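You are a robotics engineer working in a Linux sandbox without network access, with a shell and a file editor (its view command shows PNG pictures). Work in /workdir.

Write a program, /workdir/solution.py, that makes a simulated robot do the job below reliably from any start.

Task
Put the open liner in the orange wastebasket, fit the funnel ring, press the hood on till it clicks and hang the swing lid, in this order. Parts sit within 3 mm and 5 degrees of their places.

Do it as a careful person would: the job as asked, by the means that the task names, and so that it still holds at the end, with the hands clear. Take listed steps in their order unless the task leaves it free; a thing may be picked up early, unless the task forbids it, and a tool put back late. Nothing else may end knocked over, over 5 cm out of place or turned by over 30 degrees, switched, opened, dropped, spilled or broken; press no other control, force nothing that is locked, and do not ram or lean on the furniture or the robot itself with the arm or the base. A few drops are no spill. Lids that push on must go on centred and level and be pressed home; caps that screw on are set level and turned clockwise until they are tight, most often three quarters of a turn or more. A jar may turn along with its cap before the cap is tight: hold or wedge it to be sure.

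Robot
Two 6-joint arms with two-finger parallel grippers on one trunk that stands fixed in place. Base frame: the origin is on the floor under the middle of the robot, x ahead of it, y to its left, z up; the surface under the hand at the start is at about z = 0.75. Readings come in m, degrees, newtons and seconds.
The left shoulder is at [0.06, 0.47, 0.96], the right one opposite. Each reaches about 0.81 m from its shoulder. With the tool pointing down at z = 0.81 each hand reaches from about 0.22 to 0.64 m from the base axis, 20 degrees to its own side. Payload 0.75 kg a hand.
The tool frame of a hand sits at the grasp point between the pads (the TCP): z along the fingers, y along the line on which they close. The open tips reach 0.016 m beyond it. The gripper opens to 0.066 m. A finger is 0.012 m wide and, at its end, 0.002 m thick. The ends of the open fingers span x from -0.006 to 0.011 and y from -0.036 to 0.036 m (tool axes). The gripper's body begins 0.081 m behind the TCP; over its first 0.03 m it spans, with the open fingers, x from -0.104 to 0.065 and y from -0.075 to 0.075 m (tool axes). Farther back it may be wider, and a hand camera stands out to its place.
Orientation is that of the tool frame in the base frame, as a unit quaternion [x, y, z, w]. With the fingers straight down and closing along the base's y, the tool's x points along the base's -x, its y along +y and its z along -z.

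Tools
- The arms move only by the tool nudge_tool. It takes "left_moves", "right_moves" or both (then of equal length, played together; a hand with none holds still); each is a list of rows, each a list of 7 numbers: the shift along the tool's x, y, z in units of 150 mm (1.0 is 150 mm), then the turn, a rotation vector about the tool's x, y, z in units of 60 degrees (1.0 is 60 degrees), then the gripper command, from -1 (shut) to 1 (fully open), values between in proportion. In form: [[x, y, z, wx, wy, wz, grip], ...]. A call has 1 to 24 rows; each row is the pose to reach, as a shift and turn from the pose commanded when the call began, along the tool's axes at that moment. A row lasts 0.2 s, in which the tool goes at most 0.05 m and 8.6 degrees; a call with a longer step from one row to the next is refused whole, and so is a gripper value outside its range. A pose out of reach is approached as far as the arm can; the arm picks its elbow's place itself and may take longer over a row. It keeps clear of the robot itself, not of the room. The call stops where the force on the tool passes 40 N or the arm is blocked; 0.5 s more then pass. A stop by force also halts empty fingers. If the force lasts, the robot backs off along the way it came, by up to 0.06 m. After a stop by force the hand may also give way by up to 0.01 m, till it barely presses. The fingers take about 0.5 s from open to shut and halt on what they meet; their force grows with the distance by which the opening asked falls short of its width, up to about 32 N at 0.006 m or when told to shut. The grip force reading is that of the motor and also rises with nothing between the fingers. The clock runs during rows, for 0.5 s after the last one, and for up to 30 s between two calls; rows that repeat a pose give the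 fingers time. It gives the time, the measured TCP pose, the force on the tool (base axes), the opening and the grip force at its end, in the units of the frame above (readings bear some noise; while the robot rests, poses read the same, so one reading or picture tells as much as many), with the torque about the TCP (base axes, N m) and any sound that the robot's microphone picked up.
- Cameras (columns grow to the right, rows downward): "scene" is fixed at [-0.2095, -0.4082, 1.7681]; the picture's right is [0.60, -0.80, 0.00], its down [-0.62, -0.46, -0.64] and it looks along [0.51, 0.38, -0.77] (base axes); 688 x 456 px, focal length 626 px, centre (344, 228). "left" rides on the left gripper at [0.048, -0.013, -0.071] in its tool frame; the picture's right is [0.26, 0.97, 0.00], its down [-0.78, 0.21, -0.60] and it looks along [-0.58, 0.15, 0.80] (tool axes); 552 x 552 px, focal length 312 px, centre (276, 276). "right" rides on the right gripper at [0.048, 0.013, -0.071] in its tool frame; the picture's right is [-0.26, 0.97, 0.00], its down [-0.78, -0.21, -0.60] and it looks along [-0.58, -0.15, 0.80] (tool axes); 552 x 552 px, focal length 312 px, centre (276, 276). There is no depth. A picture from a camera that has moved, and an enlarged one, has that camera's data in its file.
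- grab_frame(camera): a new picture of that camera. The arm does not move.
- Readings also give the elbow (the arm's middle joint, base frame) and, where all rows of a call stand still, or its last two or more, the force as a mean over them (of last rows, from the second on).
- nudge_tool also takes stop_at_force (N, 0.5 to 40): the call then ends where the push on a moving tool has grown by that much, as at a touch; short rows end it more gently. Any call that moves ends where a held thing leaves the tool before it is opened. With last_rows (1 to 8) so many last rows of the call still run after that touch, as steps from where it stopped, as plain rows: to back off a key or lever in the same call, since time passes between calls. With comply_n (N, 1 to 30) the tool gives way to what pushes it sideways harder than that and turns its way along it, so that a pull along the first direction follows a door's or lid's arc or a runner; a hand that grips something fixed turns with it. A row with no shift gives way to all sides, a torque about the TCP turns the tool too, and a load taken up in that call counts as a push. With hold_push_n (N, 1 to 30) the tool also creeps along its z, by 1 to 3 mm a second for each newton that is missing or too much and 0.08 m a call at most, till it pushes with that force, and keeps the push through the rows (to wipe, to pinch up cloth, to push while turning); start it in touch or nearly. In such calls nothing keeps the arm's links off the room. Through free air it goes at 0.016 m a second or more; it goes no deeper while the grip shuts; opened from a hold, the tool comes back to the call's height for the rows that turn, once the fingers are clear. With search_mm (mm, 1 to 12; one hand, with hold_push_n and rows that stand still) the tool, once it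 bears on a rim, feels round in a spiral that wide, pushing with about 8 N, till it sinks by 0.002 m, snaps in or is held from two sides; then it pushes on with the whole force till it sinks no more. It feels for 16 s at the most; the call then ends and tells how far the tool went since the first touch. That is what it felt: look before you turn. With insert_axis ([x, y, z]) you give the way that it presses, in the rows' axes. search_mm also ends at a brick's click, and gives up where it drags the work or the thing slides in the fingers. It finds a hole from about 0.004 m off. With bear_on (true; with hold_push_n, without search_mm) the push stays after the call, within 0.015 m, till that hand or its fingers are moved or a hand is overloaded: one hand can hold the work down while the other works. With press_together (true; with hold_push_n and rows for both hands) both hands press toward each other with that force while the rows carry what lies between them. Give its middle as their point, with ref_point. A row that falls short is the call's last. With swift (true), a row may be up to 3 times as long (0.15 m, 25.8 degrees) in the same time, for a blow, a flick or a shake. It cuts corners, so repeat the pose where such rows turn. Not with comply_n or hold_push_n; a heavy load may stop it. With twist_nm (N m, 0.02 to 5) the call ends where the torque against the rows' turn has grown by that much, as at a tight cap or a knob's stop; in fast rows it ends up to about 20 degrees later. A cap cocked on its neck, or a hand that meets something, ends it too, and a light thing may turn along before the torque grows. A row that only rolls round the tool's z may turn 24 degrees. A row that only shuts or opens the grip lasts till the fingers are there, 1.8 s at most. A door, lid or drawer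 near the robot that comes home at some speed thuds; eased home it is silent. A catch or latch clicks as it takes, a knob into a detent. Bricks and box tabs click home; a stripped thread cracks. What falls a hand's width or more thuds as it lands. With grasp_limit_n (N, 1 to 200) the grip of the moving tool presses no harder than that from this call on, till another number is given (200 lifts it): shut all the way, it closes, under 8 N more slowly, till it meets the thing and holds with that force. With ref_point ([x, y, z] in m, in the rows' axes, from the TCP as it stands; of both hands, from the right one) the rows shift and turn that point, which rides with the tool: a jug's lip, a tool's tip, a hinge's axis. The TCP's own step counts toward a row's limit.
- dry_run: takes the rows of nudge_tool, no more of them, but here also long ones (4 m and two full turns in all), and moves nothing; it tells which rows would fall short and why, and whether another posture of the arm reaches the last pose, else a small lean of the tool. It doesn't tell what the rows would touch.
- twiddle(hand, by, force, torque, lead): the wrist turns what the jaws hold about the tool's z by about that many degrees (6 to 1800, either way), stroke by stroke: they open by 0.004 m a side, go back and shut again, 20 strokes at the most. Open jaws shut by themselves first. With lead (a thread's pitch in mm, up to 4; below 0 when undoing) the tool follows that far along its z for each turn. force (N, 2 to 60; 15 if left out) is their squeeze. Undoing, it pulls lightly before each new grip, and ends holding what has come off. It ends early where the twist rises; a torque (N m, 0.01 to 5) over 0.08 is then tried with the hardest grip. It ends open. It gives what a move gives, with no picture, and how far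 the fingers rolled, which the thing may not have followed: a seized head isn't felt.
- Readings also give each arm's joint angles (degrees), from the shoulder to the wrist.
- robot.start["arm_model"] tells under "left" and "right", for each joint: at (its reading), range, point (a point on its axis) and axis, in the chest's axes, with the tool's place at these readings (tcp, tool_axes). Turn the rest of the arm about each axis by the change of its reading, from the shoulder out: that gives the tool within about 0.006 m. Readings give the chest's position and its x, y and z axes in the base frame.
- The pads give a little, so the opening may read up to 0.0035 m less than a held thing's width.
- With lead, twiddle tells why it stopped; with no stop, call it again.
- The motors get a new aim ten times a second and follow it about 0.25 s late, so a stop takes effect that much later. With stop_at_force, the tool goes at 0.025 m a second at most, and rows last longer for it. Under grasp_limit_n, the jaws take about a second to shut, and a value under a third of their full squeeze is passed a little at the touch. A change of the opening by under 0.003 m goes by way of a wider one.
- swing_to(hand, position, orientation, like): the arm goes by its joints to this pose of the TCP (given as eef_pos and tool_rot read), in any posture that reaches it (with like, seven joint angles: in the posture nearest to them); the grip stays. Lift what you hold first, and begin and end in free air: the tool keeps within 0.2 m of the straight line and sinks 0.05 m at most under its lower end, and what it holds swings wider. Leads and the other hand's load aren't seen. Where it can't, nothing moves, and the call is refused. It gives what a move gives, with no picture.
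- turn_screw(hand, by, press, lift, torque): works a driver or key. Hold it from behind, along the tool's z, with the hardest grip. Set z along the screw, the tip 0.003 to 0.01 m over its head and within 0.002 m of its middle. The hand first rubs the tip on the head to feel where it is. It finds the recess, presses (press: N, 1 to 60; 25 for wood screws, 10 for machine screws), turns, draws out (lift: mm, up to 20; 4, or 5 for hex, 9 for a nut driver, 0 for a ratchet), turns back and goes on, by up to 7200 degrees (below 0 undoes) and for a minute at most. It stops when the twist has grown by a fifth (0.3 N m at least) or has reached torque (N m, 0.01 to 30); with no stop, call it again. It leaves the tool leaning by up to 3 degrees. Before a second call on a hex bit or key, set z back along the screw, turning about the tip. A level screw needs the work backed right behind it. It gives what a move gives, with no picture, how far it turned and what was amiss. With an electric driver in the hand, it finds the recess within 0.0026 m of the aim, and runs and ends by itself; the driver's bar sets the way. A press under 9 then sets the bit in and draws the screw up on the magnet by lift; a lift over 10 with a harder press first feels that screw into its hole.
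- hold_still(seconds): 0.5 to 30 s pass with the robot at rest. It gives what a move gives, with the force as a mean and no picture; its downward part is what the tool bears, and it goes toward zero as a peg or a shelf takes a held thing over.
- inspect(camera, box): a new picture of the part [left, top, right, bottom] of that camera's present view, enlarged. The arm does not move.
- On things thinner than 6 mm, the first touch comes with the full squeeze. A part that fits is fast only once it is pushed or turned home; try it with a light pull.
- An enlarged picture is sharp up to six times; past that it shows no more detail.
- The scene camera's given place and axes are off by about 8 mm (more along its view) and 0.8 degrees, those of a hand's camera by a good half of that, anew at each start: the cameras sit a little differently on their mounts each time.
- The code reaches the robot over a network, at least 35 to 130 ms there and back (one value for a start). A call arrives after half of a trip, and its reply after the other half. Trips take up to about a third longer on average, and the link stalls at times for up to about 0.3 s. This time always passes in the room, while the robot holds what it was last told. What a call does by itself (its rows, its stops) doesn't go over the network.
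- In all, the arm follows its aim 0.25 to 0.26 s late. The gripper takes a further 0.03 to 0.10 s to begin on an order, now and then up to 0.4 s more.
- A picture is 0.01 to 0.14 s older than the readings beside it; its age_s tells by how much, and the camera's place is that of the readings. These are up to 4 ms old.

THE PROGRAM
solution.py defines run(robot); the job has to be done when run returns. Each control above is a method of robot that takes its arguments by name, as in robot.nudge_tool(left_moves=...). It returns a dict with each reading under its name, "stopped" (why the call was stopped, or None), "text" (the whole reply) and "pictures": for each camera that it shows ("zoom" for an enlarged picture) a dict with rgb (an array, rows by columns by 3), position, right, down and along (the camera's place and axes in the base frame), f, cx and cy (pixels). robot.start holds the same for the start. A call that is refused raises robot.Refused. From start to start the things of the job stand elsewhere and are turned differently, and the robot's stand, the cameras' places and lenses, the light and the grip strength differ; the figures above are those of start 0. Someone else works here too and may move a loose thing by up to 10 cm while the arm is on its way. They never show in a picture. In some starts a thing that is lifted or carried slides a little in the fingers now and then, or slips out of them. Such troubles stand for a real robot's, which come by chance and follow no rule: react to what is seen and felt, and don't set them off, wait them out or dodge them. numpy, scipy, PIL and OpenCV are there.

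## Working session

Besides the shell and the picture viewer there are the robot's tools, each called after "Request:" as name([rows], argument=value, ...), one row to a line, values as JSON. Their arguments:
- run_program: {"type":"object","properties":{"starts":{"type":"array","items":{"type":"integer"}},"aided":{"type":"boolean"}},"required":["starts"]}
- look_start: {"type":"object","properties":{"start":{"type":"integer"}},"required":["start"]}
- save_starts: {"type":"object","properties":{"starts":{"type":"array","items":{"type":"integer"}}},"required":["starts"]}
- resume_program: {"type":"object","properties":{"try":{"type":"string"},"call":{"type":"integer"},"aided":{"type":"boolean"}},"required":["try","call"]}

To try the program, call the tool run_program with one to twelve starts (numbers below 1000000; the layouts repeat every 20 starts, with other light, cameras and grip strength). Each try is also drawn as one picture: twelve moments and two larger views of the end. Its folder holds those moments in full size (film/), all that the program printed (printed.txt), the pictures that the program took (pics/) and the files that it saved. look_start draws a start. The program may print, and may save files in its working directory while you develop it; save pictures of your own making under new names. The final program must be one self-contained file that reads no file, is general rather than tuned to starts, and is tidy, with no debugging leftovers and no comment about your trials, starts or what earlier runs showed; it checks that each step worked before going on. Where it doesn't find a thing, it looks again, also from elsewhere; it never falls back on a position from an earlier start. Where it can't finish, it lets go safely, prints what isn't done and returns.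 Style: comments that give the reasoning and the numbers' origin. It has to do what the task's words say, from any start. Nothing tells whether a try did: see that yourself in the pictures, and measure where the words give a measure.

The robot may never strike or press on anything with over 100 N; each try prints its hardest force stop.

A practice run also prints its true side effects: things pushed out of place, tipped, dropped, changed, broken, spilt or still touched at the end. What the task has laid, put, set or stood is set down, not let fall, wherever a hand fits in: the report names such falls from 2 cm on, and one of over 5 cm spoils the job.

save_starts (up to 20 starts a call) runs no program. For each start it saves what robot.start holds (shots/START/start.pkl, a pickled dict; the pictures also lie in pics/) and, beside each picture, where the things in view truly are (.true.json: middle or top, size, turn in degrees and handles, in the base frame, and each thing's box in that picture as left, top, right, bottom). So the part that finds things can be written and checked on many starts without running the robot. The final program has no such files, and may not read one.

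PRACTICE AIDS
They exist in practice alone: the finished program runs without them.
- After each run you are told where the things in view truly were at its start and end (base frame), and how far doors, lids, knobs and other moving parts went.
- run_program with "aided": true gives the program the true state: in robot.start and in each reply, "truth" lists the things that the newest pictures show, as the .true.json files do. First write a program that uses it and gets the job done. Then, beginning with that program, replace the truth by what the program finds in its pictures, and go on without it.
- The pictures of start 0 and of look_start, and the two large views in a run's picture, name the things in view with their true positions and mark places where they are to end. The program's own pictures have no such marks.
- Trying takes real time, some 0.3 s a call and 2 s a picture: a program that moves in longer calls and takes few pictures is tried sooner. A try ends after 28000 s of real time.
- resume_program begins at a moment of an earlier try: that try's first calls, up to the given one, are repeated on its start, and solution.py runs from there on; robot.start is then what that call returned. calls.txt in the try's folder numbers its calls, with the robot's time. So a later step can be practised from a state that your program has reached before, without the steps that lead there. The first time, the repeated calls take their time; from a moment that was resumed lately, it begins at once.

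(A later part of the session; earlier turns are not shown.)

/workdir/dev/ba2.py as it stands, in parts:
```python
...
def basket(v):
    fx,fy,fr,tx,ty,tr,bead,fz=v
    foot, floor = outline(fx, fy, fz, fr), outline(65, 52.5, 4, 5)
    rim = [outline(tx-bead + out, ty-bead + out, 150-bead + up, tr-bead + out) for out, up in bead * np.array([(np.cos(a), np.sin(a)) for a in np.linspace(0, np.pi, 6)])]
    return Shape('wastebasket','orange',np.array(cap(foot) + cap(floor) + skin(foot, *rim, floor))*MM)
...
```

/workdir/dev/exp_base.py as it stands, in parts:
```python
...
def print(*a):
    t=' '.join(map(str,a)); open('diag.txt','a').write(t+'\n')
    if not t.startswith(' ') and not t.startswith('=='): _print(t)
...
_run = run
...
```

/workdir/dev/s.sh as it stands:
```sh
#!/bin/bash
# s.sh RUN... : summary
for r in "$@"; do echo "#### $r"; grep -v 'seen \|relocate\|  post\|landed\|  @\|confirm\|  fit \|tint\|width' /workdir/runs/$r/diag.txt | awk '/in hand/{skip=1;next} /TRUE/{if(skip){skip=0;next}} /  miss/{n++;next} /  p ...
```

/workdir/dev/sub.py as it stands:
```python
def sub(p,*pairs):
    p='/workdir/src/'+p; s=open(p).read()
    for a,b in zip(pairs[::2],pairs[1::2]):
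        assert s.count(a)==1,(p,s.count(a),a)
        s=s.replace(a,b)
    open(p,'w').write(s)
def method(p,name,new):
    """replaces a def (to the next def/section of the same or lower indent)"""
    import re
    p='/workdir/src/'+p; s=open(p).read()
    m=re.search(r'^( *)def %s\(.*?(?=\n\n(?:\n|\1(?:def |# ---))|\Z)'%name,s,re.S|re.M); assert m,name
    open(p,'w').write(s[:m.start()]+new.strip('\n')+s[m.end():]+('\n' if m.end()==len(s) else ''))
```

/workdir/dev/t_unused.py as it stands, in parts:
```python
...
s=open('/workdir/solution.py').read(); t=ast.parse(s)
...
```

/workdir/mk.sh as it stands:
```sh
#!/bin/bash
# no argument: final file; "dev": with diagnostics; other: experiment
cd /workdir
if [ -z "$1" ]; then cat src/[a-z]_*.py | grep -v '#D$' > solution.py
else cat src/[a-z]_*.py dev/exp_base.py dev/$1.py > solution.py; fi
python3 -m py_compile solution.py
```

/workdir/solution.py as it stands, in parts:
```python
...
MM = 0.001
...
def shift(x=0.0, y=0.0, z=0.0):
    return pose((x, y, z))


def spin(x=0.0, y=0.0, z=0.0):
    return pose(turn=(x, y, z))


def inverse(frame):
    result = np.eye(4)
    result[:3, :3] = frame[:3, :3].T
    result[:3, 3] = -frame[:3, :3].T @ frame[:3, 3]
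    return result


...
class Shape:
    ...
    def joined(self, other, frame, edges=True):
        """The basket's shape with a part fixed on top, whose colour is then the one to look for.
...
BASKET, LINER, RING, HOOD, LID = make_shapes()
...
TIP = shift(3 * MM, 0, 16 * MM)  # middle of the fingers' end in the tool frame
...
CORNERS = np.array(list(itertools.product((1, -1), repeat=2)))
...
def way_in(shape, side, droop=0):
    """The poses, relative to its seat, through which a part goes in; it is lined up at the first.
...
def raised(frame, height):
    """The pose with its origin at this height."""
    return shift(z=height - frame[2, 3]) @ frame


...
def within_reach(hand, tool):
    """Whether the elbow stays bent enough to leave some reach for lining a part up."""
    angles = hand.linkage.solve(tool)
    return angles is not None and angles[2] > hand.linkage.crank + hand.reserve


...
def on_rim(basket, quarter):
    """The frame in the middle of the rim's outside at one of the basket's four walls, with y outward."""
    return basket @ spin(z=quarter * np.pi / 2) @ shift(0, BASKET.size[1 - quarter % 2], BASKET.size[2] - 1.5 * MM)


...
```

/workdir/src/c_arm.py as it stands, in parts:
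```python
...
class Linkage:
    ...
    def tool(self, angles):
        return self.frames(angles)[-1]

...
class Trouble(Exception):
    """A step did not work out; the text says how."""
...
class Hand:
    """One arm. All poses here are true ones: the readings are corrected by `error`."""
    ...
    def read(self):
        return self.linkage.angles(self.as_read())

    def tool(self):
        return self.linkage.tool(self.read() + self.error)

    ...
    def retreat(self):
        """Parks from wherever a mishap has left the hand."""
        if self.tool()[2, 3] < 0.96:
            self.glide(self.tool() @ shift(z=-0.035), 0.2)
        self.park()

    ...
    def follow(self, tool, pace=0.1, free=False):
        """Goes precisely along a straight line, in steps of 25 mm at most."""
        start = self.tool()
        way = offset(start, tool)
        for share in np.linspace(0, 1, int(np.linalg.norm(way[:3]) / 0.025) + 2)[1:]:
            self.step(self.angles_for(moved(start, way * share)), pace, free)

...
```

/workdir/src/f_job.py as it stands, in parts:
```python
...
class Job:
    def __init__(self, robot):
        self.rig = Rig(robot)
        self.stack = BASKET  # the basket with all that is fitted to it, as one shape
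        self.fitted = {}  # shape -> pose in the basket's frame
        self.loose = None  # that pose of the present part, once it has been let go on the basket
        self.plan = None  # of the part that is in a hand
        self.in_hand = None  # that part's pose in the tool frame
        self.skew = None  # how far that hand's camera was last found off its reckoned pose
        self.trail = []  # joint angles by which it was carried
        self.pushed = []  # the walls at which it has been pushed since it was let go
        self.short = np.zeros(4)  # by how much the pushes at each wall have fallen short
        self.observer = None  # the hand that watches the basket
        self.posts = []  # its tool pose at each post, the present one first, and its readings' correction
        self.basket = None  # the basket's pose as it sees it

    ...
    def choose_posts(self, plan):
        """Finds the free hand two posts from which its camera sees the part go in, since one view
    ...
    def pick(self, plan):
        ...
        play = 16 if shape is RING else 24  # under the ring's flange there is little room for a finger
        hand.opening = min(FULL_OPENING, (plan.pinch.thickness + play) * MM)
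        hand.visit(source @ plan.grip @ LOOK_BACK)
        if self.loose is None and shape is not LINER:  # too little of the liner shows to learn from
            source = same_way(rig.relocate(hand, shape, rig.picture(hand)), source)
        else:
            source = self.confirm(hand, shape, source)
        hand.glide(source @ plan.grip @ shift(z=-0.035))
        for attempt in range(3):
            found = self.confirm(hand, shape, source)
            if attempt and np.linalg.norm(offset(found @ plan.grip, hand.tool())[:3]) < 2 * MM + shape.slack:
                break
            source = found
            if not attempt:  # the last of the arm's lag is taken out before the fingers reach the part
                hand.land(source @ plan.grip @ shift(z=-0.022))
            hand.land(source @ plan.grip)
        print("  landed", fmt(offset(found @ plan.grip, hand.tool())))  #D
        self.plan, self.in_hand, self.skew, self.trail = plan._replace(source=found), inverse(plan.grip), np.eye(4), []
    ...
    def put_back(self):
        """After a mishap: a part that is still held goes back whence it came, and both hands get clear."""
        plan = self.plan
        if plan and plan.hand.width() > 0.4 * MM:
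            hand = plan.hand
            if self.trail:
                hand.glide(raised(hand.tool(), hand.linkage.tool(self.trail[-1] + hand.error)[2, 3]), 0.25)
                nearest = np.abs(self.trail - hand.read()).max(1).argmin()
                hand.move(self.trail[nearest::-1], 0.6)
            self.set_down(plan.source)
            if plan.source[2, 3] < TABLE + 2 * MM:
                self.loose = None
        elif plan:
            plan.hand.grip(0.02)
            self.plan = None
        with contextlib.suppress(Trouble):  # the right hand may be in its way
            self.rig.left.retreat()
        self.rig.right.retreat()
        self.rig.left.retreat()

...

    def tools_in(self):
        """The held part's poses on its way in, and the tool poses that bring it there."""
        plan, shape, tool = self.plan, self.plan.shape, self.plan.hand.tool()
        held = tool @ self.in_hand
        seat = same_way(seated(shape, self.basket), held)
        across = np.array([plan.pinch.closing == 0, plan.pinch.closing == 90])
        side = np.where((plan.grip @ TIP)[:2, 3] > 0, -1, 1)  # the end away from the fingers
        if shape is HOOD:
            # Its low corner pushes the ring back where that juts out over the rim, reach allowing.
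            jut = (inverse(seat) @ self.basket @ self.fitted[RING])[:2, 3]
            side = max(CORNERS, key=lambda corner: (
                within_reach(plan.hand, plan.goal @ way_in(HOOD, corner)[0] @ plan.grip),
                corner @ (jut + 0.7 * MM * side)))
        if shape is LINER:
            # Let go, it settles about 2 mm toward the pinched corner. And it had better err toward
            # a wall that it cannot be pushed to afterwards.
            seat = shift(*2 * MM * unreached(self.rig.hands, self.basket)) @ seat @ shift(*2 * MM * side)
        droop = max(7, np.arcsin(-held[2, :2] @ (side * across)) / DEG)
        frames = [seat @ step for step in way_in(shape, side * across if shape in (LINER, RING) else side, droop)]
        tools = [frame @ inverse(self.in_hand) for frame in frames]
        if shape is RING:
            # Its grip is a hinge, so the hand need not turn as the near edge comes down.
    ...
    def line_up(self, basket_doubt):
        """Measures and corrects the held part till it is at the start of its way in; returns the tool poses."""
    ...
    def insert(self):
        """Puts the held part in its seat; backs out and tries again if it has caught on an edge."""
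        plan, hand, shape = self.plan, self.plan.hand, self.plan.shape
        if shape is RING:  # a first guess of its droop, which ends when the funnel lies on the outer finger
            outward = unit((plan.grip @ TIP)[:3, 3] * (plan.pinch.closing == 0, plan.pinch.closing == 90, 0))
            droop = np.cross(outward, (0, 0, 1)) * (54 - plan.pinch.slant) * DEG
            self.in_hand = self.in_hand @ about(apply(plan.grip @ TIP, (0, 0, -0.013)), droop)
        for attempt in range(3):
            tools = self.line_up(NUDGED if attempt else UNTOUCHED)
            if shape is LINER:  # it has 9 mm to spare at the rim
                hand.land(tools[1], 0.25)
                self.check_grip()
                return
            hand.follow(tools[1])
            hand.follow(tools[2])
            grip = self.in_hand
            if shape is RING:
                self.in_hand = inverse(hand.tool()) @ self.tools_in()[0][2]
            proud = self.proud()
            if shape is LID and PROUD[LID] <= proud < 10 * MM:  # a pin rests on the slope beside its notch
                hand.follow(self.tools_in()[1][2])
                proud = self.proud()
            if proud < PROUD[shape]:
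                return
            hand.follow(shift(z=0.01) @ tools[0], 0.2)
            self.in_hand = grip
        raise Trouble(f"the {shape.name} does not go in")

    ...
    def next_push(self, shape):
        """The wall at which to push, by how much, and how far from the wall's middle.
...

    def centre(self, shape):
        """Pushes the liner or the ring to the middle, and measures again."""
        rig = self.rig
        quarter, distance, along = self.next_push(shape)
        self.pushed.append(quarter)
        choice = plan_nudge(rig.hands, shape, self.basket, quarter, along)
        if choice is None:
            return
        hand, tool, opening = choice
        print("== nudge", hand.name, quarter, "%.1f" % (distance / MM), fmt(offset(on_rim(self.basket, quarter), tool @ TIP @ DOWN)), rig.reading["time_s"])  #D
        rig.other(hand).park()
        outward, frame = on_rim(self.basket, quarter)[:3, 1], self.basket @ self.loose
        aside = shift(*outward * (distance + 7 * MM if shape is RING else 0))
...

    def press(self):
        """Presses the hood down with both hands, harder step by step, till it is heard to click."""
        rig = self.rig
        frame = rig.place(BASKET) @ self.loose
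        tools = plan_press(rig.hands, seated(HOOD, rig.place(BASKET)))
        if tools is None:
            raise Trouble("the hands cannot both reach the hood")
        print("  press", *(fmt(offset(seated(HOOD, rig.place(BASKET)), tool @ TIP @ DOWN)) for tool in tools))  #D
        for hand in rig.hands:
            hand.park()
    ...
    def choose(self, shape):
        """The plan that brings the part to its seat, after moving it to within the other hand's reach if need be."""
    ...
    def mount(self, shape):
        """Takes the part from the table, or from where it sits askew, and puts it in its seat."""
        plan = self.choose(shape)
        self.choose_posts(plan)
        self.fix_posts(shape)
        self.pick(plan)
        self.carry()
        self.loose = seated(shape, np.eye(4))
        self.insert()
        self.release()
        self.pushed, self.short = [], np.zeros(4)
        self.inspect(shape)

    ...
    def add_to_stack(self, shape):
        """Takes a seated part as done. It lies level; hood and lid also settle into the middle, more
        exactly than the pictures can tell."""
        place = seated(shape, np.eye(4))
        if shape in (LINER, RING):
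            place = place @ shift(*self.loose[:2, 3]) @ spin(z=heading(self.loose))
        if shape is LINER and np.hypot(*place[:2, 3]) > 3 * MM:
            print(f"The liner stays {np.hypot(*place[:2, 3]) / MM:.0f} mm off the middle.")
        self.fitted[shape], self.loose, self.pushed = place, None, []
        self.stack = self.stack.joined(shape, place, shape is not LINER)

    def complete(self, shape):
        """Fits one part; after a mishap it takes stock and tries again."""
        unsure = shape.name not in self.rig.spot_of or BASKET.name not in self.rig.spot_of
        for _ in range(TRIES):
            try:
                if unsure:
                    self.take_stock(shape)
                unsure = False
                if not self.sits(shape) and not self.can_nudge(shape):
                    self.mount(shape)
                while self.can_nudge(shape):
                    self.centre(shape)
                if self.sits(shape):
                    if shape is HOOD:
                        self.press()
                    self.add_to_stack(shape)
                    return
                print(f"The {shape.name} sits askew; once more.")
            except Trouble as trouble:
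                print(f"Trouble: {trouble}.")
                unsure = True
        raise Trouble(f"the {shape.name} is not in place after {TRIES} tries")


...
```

View /workdir/v/see.png

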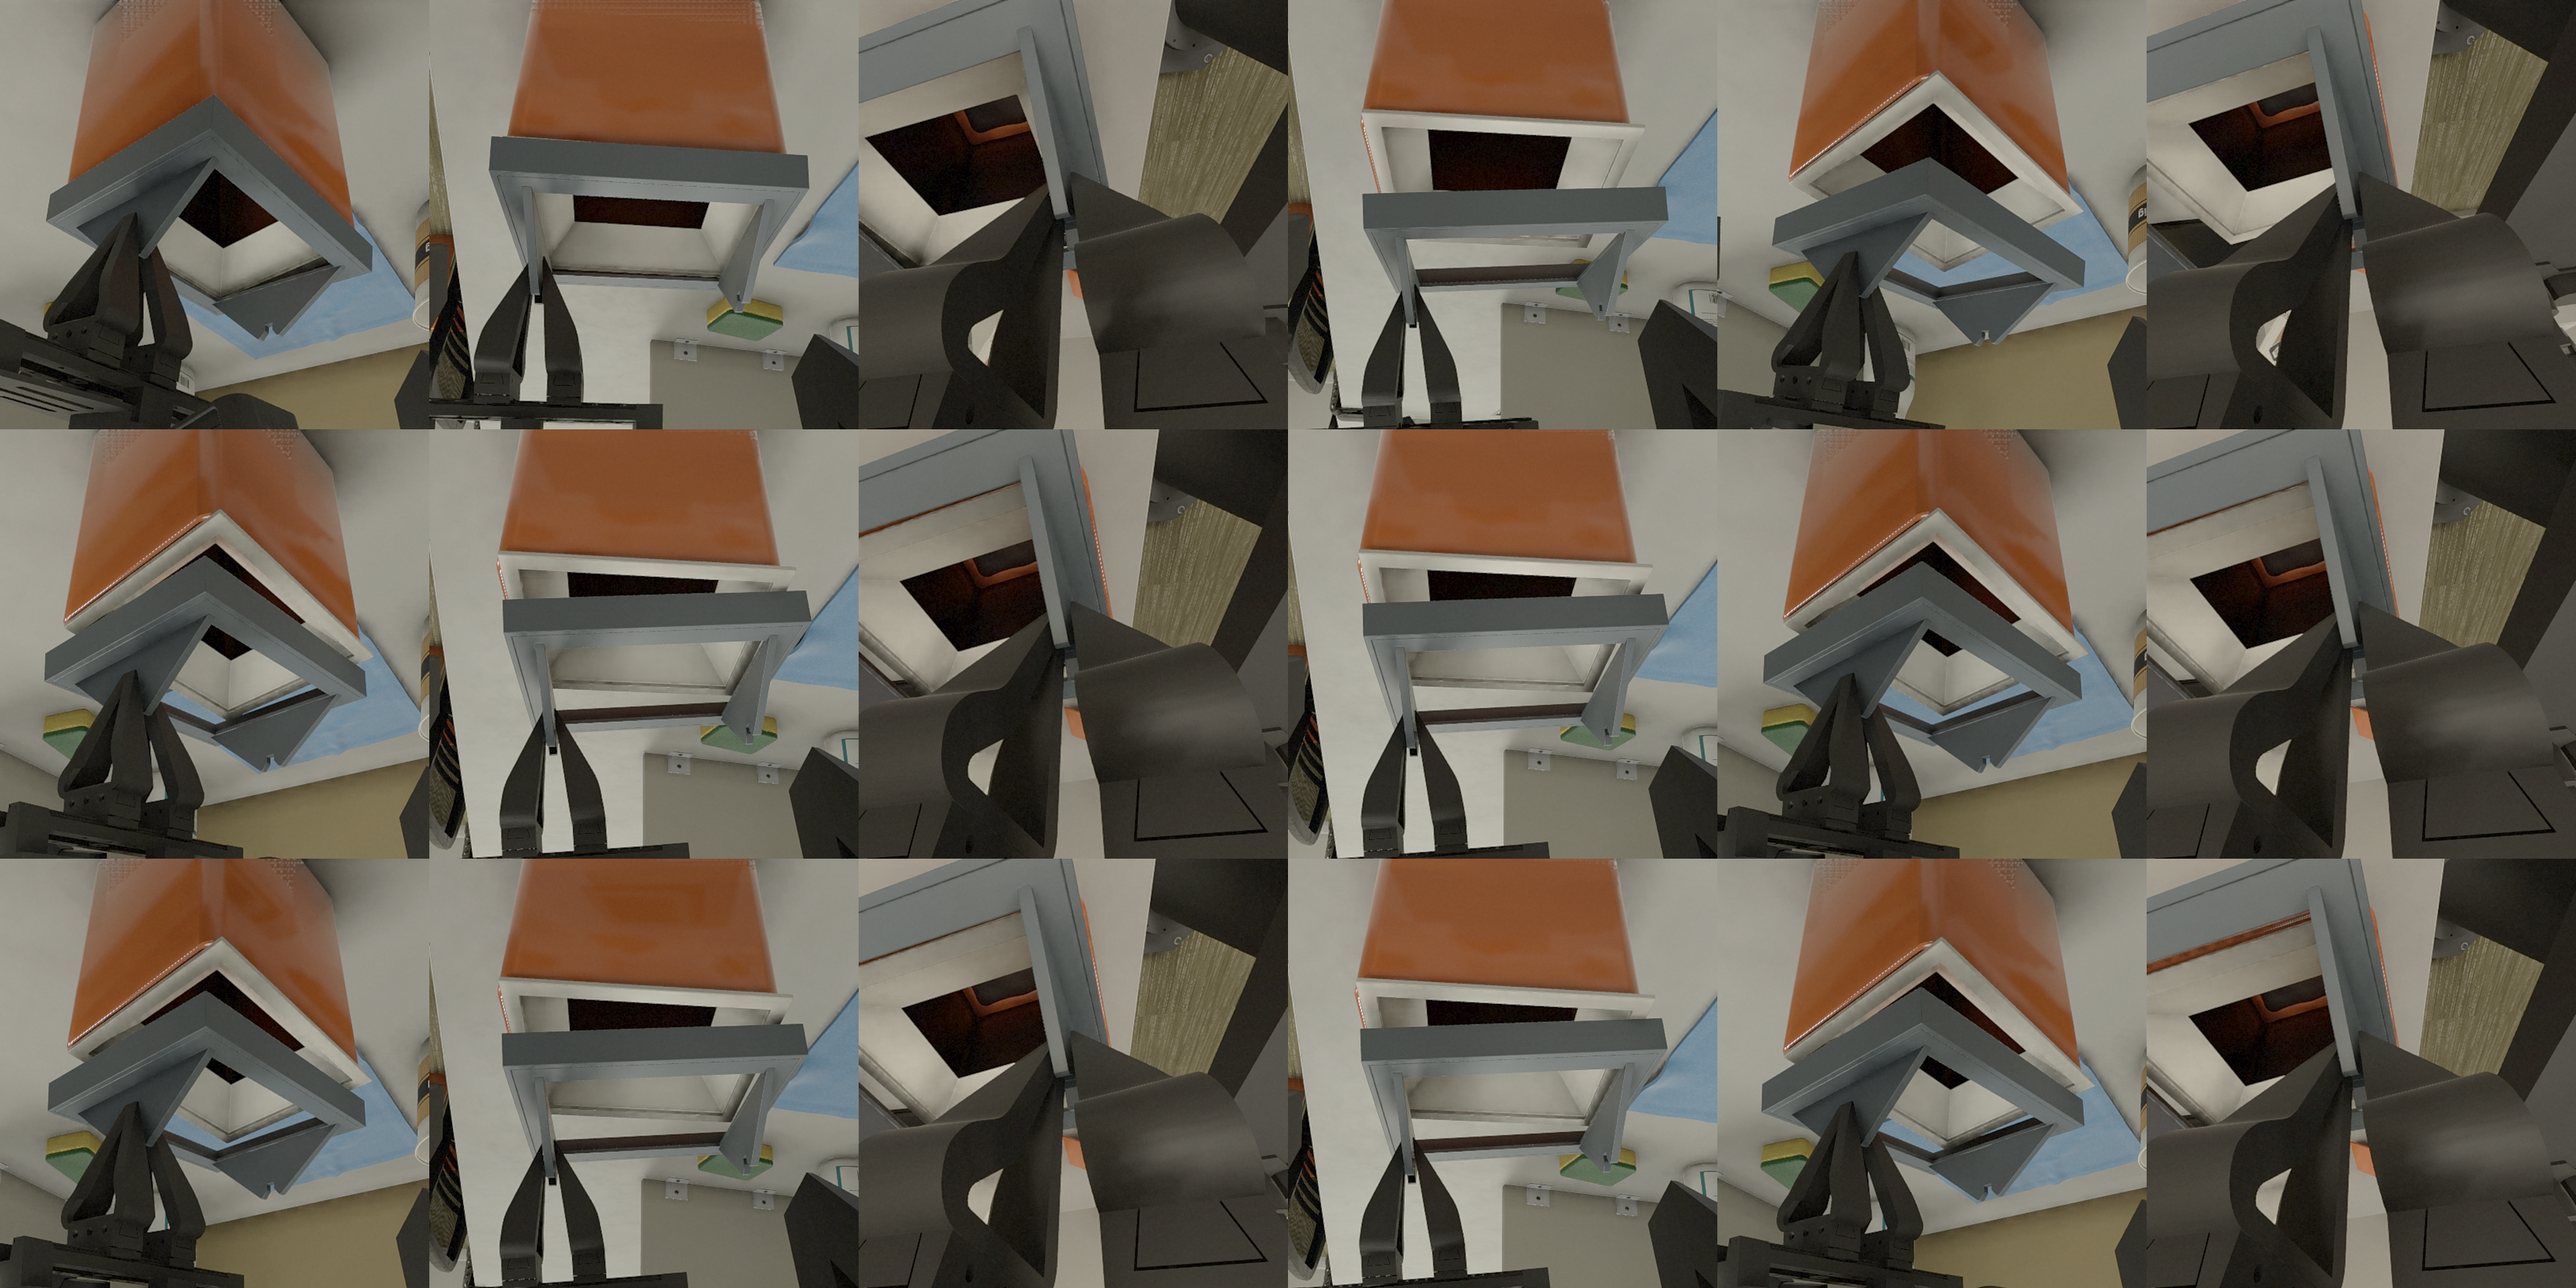

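```bash
cd /workdir && rm -rf src_old11 && cp -r src src_old11 && cd dev && cat > ed.py <<'E'
from sub import *
sub('c_arm.py','''            self.glide(self.tool() @ shift(z=-0.035), 0.2)
''','''            with contextlib.suppress(Trouble):  # a stretched arm cannot draw straight back
                self.glide(self.tool() @ shift(z=-0.035), 0.2)
''')
sub('f_job.py',
'''        self.pushed = []  # the walls''','''        self.caught = False  # whether it has caught on an edge on its way in
        self.pushed = []  # the walls''',
'''                hand.glide(raised(hand.tool(), hand.linkage.tool(self.trail[-1] + hand.error)[2, 3]), 0.25)
                nearest = np.abs(self.trail - hand.read()).max(1).argmin()
''','''                places = np.array([hand.linkage.tool(angles + hand.error)[:3, 3] for angles in self.trail])
                with contextlib.suppress(Trouble):  # a stretched arm cannot go straight up, but the trail is above it
                    hand.glide(raised(hand.tool(), places[-1, 2]), 0.25)
                nearest = np.linalg.norm((places - hand.tool()[:3, 3])[:, :2], axis=1).argmin()
''',
'''    def tools_in(self):
''','''    def low_end(self, plan):
        """The signs (x, y) of the part's end that goes in first: the one away from the fingers.

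        The hood's low corner pushes the ring back where that juts out over the rim, reach allowing.
        """
        side = np.where((plan.grip @ TIP)[:2, 3] > 0, -1, 1)
        if plan.shape is not HOOD:
            return side
        jut = self.fitted[RING][:2, 3] * np.sign(plan.goal[:3, 0] @ self.basket[:3, 0])
        return max(CORNERS, key=lambda corner: (
            within_reach(plan.hand, plan.goal @ way_in(HOOD, corner)[0] @ plan.grip), corner @ (jut + 0.7 * MM * side)))

    def tools_in(self):
''',
'''        across = np.array([plan.pinch.closing == 0, plan.pinch.closing == 90])
        side = np.where((plan.grip @ TIP)[:2, 3] > 0, -1, 1)  # the end away from the fingers
        if shape is HOOD:
            # Its low corner pushes the ring back where that juts out over the rim, reach allowing.
            jut = (inverse(seat) @ self.basket @ self.fitted[RING])[:2, 3]
            side = max(CORNERS, key=lambda corner: (
                within_reach(plan.hand, plan.goal @ way_in(HOOD, corner)[0] @ plan.grip),
                corner @ (jut + 0.7 * MM * side)))
''','''        side, across = self.low_end(plan), np.array([plan.pinch.closing == 0, plan.pinch.closing == 90])
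''',
'''        for attempt in range(3):
            tools = self.line_up(''','''        for attempt in range(2):  # each miss swings it in the fingers, so after two it is gripped anew
            tools = self.line_up(''',
'''            hand.follow(shift(z=0.01) @ tools[0], 0.2)
''','''            self.caught = True
            hand.follow(shift(z=0.01) @ tools[0], 0.2)
''',
'''    def centre(self, shape):
        """Pushes the liner or the ring to the middle, and measures again."""
        rig = self.rig
        quarter, distance, along = self.next_push(shape)
''','''    def centre(self, shape, quarter, distance, along):
        """Pushes the liner or the ring to the middle at one wall, and measures again."""
        rig = self.rig
''',
'''    def press(self):
''','''    def tuck_ring(self, plan):
        """Pushes the ring flush with the rim at the two walls where the hood goes on last: where it
        seems to jut out or, once the hood has caught, at both."""
        self.basket, caught = self.rig.place(BASKET), self.caught
        low = plan.goal[:3, :2] @ self.low_end(plan)
        self.loose = self.fitted.pop(RING)
        self.restack()
        try:
            for quarter in range(4):
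                jut = (spin(z=-quarter * np.pi / 2) @ self.loose)[1, 3]
                if on_rim(self.basket, quarter)[:3, 1] @ low < 0 and (jut > 1 * MM or caught):
                    self.centre(RING, quarter, 3 * MM, 0)
        finally:
            self.add_to_stack(RING)

    def press(self):
''',
'''        plan = self.choose(shape)
        self.choose_posts(plan)
        self.fix_posts''','''        plan = self.choose(shape)
        if shape is HOOD and self.loose is None:
            self.tuck_ring(plan)
        self.choose_posts(plan)
        self.fix_posts''',
'''        self.fitted[shape], self.loose, self.pushed = place, None, []
        self.stack = self.stack.joined(shape, place, shape is not LINER)
''','''        self.fitted[shape], self.loose, self.pushed, self.caught = place, None, [], False
        self.restack()

    def restack(self):
        self.stack = BASKET
        for shape, place in self.fitted.items():
            self.stack = self.stack.joined(shape, place, shape is not LINER)
''',
'''                    self.centre(shape)
''','''                    self.centre(shape, *self.next_push(shape))
''')
E
python3 ed.py && cat > exp21.py <<'E'
import sys
_n=[0]; _proud=Job.proud; _glide=Hand.glide
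def proud(s):
    v=_proud(s)
    if s.plan.shape is HOOD and _n[0]<2: _n[0]+=1; print('FORCED catch'); return 0.02
    return v
def glide(s,tool,pace=0.5):
    if sys._getframe(1).f_code.co_name=='put_back': print('FORCED no lift'); raise Trouble('forced')
    return _glide(s,tool,pace)
Job.proud=proud; Hand.glide=glide
def main(robot): _run(robot)
E
cat dev.py; cd .. && ./mk.sh && python3 dev/t_unused.py; awk 'length>120' solution.py; cp solution.py next_final.py; ./mk.sh exp21
```

```text
main = _run
undefined set()
```

Request:
run_program(starts=[434], aided=true)

```text
start 434: the program ran to its end; ended at 1182 s after 564 calls; force stops 0; side effects: none; picture: runs/048_start434/film.png
truly, at the start (base frame, m): open liner middle [0.42, 0.205, 0.808]; funnel ring middle [0.475, -0.242, 0.762], turned -111.0 degrees; swing lid middle [0.369, 0.393, 0.772], turned -86.0 degrees; basket hood middle [0.497, -0.476, 0.778], turned -88.0 degrees; orange wastebasket middle [0.451, 0.008, 0.825], turned 12.0 degrees
truly, at the end (base frame, m): open liner middle [0.45, 0.007, 0.812]; funnel ring middle [0.451, 0.007, 0.89], turned -168.0 degrees; swing lid middle [0.452, 0.008, 0.931], turned -169.0 degrees; basket hood middle [0.451, 0.008, 0.916], turned 12.0 degrees
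truly, parts that move: spray bottle trigger turns from 0 (shut) to 20 (open) degrees: -0 at the start, -0 to -0 on the way, -0 at the end
FORCED catch
FORCED catch
Trouble: the hood does not go in.
FORCED no lift
Done.
cpu 160
```

```bash
cd /workdir && ./mk.sh && dev/s.sh 048_start434 | sed -n '/== funnel/,$p'
```

```text
== funnel ring ['r 62,-20/35 l 0 t -58 c8'] 284.3
(2 looks) went in [-0.0 0.5 2.8 | -0.5 0.6 0.0] highest 4.1 [1.4, 4.5, 0.4]
 sits [2.9 0.6 2.6 | -0.3 -0.3 0.2]
 TRUE funnel ring [ 2.7 -1.6 65. ] yaw 0.0 tilt 0 0 
== nudge left 3 3.0 [1.4 -33.0 -11.0 | -49.6 -0.0 173.0] 424.4
 TRUE funnel ring [-0.4 -2. 65. ] yaw 0.0 tilt 0 0 
 sits [-0.4 -0.2 2.6 | -0.0 -0.2 0.8]
 TRUE funnel ring [-0.4 -2. 65. ] yaw 0.0 tilt 0 0 
== hood ['r 61,0/0 l16 t 100 c5'] 476.0
(2 looks) went in [-0.7 2.2 -0.9 | -0.6 0.3 0.9] highest 0.2 [-1.4, -0.2, -2.5]
FORCED catch
(2 looks) went in [-1.3 1.9 4.6 | -0.7 -0.1 0.9] highest 5.5 [0.6, 0.4, 1.7]
FORCED catch
Trouble: the hood does not go in.
FORCED no lift
== hood ['r 61,0/0 l16 t 100 c5'] 773.6
== nudge left 0 3.0 [-0.0 -33.0 -11.0 | -37.4 -0.0 176.1] 773.6
 TRUE funnel ring [ 0.4 -3.1 66. ] yaw 0.0 tilt 1 1 
 sits [0.3 -2.0 -0.8 | 0.3 -0.6 -0.9]
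 TRUE funnel ring [ 0.6 -2.2 65. ] yaw 0.0 tilt 0 0 
== nudge left 1 3.0 [0.0 -33.0 -11.0 | 0.0 16.0 0.0] 819.8
 TRUE funnel ring [ 0.6 -2.2 65. ] yaw 0.0 tilt 0 0 
 sits [0.3 -2.0 -0.9 | 0.2 -0.6 -0.9]
 TRUE funnel ring [ 0.6 -2.2 65. ] yaw 0.0 tilt 0 0 
(2 looks) went in [-1.5 2.7 -1.4 | -0.8 0.5 0.0] highest 0.2 [3.9, 5.5, 0.1]
 sits [-0.5 1.9 3.9 | 0.3 0.3 -0.6]
 TRUE hood [ 0. 0. 92.] yaw 1.0 tilt 0 0 
 press [0.0 57.0 18.0 | -21.5 5.7 89.2] [0.0 -57.0 18.0 | 31.1 21.1 -108.4]
 push 0.75 [-3.0, 3.1, 7.5] [-0.9, -1.4, 6.4] [ 1.2 -1.6 6.6] [1.8 1.6 6.8]
 !! 493 nudge_tool snap None
 push 1.0 [-3.9, 4.2, 8.0] [2.1, 1.4, 9.0] [ 1.3 -1.3 5.6] [1.8 1.7 5.7]
== swing lid ['l 0,0/0 l48 t -82 c9'] 1054.3
(3 looks) went in [0.9 -0.1 0.2 | 0.0 -0.1 0.0] highest 0.4 [0.7, -1.4, -0.4]
 sits [1.7 0.5 0.7 | 0.3 0.1 -0.1]
 TRUE swing lid [ 1. -0.2 106. ] yaw 0.0 tilt 0 0 
Done.
cpu 160
```

```bash
cd /workdir && ls -la solution.py next_final.py && cmp solution.py next_final.py && grep -c '#D' solution.py; wc -l solution.py; python -c "import ast;ast.parse(open('solution.py').read())"
```

```text
-rw-r--r-- 1 agent agent 108168 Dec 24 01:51 next_final.py
-rw-r--r-- 1 agent agent 108168 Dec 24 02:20 solution.py
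0
2015 solution.py
```

Request:
run_program(starts=[454,443,446,440,441])

```text
start 454: the program ran to its end; ended at 856 s after 410 calls; force stops 0; side effects: none; picture: runs/049_start454/film.png
truly, at the start (base frame, m): open liner middle [0.42, 0.205, 0.808]; funnel ring middle [0.475, -0.243, 0.762], turned -111.0 degrees; swing lid middle [0.369, 0.393, 0.772], turned -86.0 degrees; basket hood middle [0.497, -0.476, 0.778], turned -88.0 degrees; orange wastebasket middle [0.451, 0.008, 0.825], turned 12.0 degrees
truly, at the end (base frame, m): open liner middle [0.449, 0.007, 0.812]; funnel ring middle [0.451, 0.007, 0.89], turned -168.0 degrees; swing lid middle [0.451, 0.007, 0.931], turned -169.0 degrees; basket hood middle [0.451, 0.007, 0.916], turned 11.0 degrees
truly, parts that move: spray bottle trigger turns from 0 (shut) to 20 (open) degrees: -0 at the start, -0 to -0 on the way, -0 at the end
Done.

start 443: the program ran to its end; ended at 850 s after 415 calls; force stops 0; side effects: none; picture: runs/049_start443/film.png
truly, at the start (base frame, m): open liner middle [0.47, 0.055, 0.808]; funnel ring middle [0.545, -0.323, 0.762], turned -2.0 degrees; swing lid middle [0.426, 0.306, 0.772], turned 95.0 degrees; basket hood middle [0.504, -0.537, 0.778], turned -53.0 degrees; orange wastebasket middle [0.484, -0.098, 0.825], turned 159.0 degrees; spare bin bag middle [0.712, 0.126, 0.757]
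truly, at the end (base frame, m): open liner middle [0.485, -0.097, 0.812]; funnel ring middle [0.485, -0.098, 0.89], turned -21.0 degrees; swing lid middle [0.486, -0.098, 0.931], turned -21.0 degrees; basket hood middle [0.485, -0.098, 0.916], turned -21.0 degrees
Done.

start 446: the program ran to its end; ended at 1069 s after 488 calls; force stops 0; side effects: none; picture: runs/049_start446/film.png
truly, at the start (base frame, m): open liner middle [0.47, 0.205, 0.808]; funnel ring middle [0.481, -0.193, 0.762], turned -83.0 degrees; swing lid middle [0.443, 0.426, 0.772], turned 96.0 degrees; basket hood middle [0.487, -0.398, 0.778], turned 76.0 degrees; orange wastebasket middle [0.572, 0.012, 0.825], turned 111.0 degrees
truly, at the end (base frame, m): open liner middle [0.565, 0.006, 0.813]; funnel ring middle [0.567, 0.007, 0.89], turned -71.0 degrees; swing lid middle [0.567, 0.007, 0.931], turned 109.0 degrees; basket hood middle [0.568, 0.008, 0.916], turned 109.0 degrees
truly, parts that move: spray bottle trigger turns from 0 (shut) to 20 (open) degrees: -0 at the start, -0 to -0 on the way, -0 at the end
Done.

start 440: the program ran to its end; ended at 1409 s after 669 calls; force stops 0; side effects: none; picture: runs/049_start440/film.png
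truly, at the start (base frame, m): open liner middle [0.32, 0.205, 0.808]; desk bin top [0.395, 0.02, 0.754], turned -90.0 degrees; funnel ring middle [0.328, -0.165, 0.762], turned 64.0 degrees; swing lid middle [0.278, 0.473, 0.772], turned -10.0 degrees; basket hood middle [0.351, -0.373, 0.778], turned -87.0 degrees; orange wastebasket middle [0.395, 0.02, 0.825], turned -90.0 degrees; spare bin bag middle [0.562, 0.276, 0.757]; paper cup middle [0.62, 0.12, 0.806], turned -90.0 degrees; empty can middle [0.71, 0.21, 0.807], turned -90.0 degrees; sponge middle [0.6, -0.34, 0.766]; cleaning cloth middle [0.7, -0.082, 0.753], its own corners [[0.562, 0.038, 0.753], [0.58, -0.218, 0.753], [0.837, -0.202, 0.754], [0.821, 0.056, 0.755]], 100% lying open
truly, at the end (base frame, m): open liner middle [0.394, 0.023, 0.812]; funnel ring middle [0.394, 0.021, 0.89], turned -88.0 degrees; swing lid middle [0.402, 0.024, 0.917], turned -55.0 degrees; basket hood middle [0.394, 0.021, 0.916], turned 92.0 degrees; basket leaflet middle [0.466, 0.596, 0.857], turned -87.0 degrees
truly, parts that move: spray bottle trigger turns from 0 (shut) to 20 (open) degrees: -0 at the start, -0 to -0 on the way, -0 at the end
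Trouble: a move ended early (stopped in row 24 (left hand): the held thing left the tool; the commanded pose is now the measured one).
Trouble: the swing lid or the basket is not to be seen.
Trouble: the swing lid or the basket is not to be seen.
Trouble: the swing lid or the basket is not to be seen.
Trouble: the swing lid or the basket is not to be seen.
Trouble: the swing lid or the basket is not to be seen.
Trouble: the swing lid or the basket is not to be seen.
Trouble: the swing lid or the basket is not to be seen.
Giving up: the swing lid is not in place after 8 tries.
Not done: swing lid

start 441: the program ran to its end; ended at 1005 s after 463 calls; force stops 0; side effects: none; picture: runs/049_start441/film.png
truly, at the start (base frame, m): open liner middle [0.37, 0.205, 0.808]; desk bin top [0.398, 0.026, 0.754], turned 124.0 degrees; funnel ring middle [0.388, -0.171, 0.762], turned -1.0 degrees; swing lid middle [0.344, 0.348, 0.772], turned -95.0 degrees; basket hood middle [0.466, -0.352, 0.778], turned 171.0 degrees; orange wastebasket middle [0.398, 0.026, 0.825], turned 124.0 degrees; paper cup middle [0.67, 0.12, 0.806], turned -90.0 degrees; spare bin bag middle [0.612, 0.276, 0.757]
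truly, at the end (base frame, m): open liner middle [0.398, 0.028, 0.812]; funnel ring middle [0.398, 0.026, 0.89], turned -56.0 degrees; swing lid middle [0.398, 0.026, 0.931], turned -56.0 degrees; basket hood middle [0.398, 0.026, 0.916], turned -56.0 degrees; basket leaflet middle [0.519, 0.595, 0.857], turned -82.0 degrees
truly, parts that move: spray bottle trigger turns from 0 (shut) to 20 (open) degrees: -0 at the start, -0 to -0 on the way, -0 at the end
Done.
```

```bash
cd /workdir && for d in runs/049_*; do echo $d $(stat -c '%w | %y' $d | cut -c12-19,49-58) first pic: $(ls -tr $d/pics | head -1 | xargs -I{} stat -c %y $d/pics/{} | cut -c12-19) last: $(ls -t $d/pics | head -1 | xargs -I{} stat -c %y $d/pics/{} | cut -c12-19) n=$(ls $d/pics/*.png | wc -l); done; nproc; uptime
```

```text
runs/049_start440 02:23:04 03:07:12. first pic: 00:00:00 last: 00:00:00 n=219
runs/049_start441 02:22:39 02:53:59. first pic: 00:00:00 last: 00:00:00 n=96
runs/049_start443 02:22:39 02:49:15. first pic: 00:00:00 last: 00:00:00 n=89
runs/049_start446 02:22:40 02:55:32. first pic: 00:00:00 last: 00:00:00 n=95
runs/049_start454 02:22:39 02:48:50. first pic: 00:00:00 last: 00:00:00 n=92
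2
 03:07:35 up 22:33,  0 users,  load average: 0.13, 0.19, 0.23
```

View /workdir/runs/049_start440/film.png

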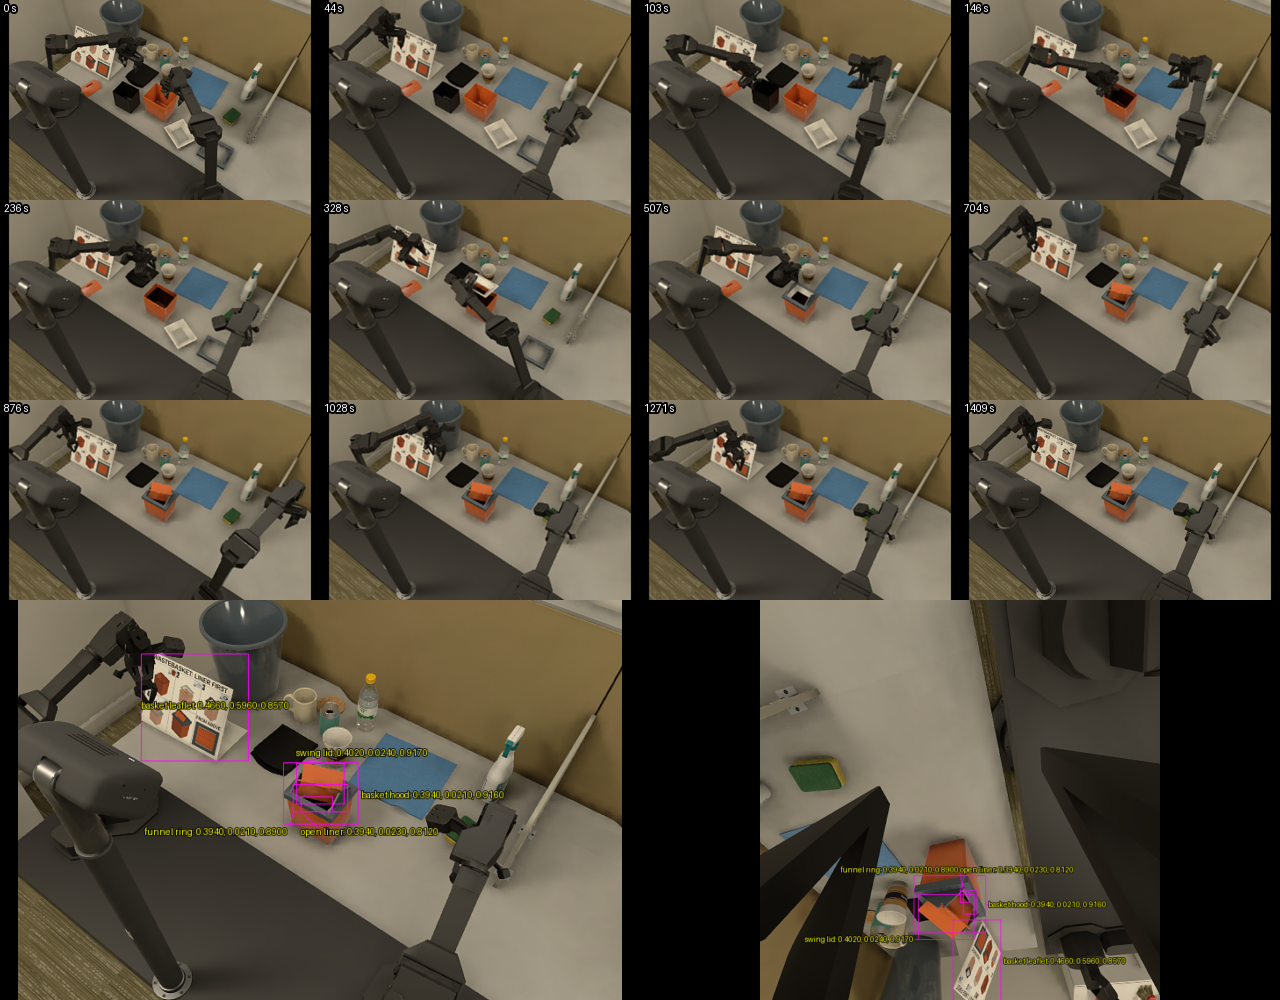

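```bash
cd /workdir && for d in runs/045_* runs/047_*; do echo $d $(stat -c '%w' $d | cut -c12-19) $(stat -c '%y' $d | cut -c12-19); done
```

```text
runs/045_start400 23:40:03 00:04:09
runs/045_start401 23:40:04 00:00:35
runs/045_start403 23:39:38 00:15:50
runs/045_start404 23:39:39 00:03:17
runs/045_start406 23:39:38 00:03:35
runs/045_start407 23:40:03 23:59:02
runs/045_start408 23:40:25 23:56:43
runs/045_start409 23:39:37 00:02:31
runs/045_start410 23:40:04 23:59:18
runs/045_start411 23:40:26 00:05:13
runs/047_start422 00:58:04 01:22:01
runs/047_start425 00:58:31 01:23:32
runs/047_start432 00:58:58 01:22:26
runs/047_start433 00:58:30 01:21:16
runs/047_start434 00:58:54 01:19:50
runs/047_start435 00:58:04 01:21:05
runs/047_start436 00:58:03 01:16:36
runs/047_start437 00:58:28 01:19:59
runs/047_start438 00:58:03 01:20:19
runs/047_start439 00:58:29 01:20:14
```

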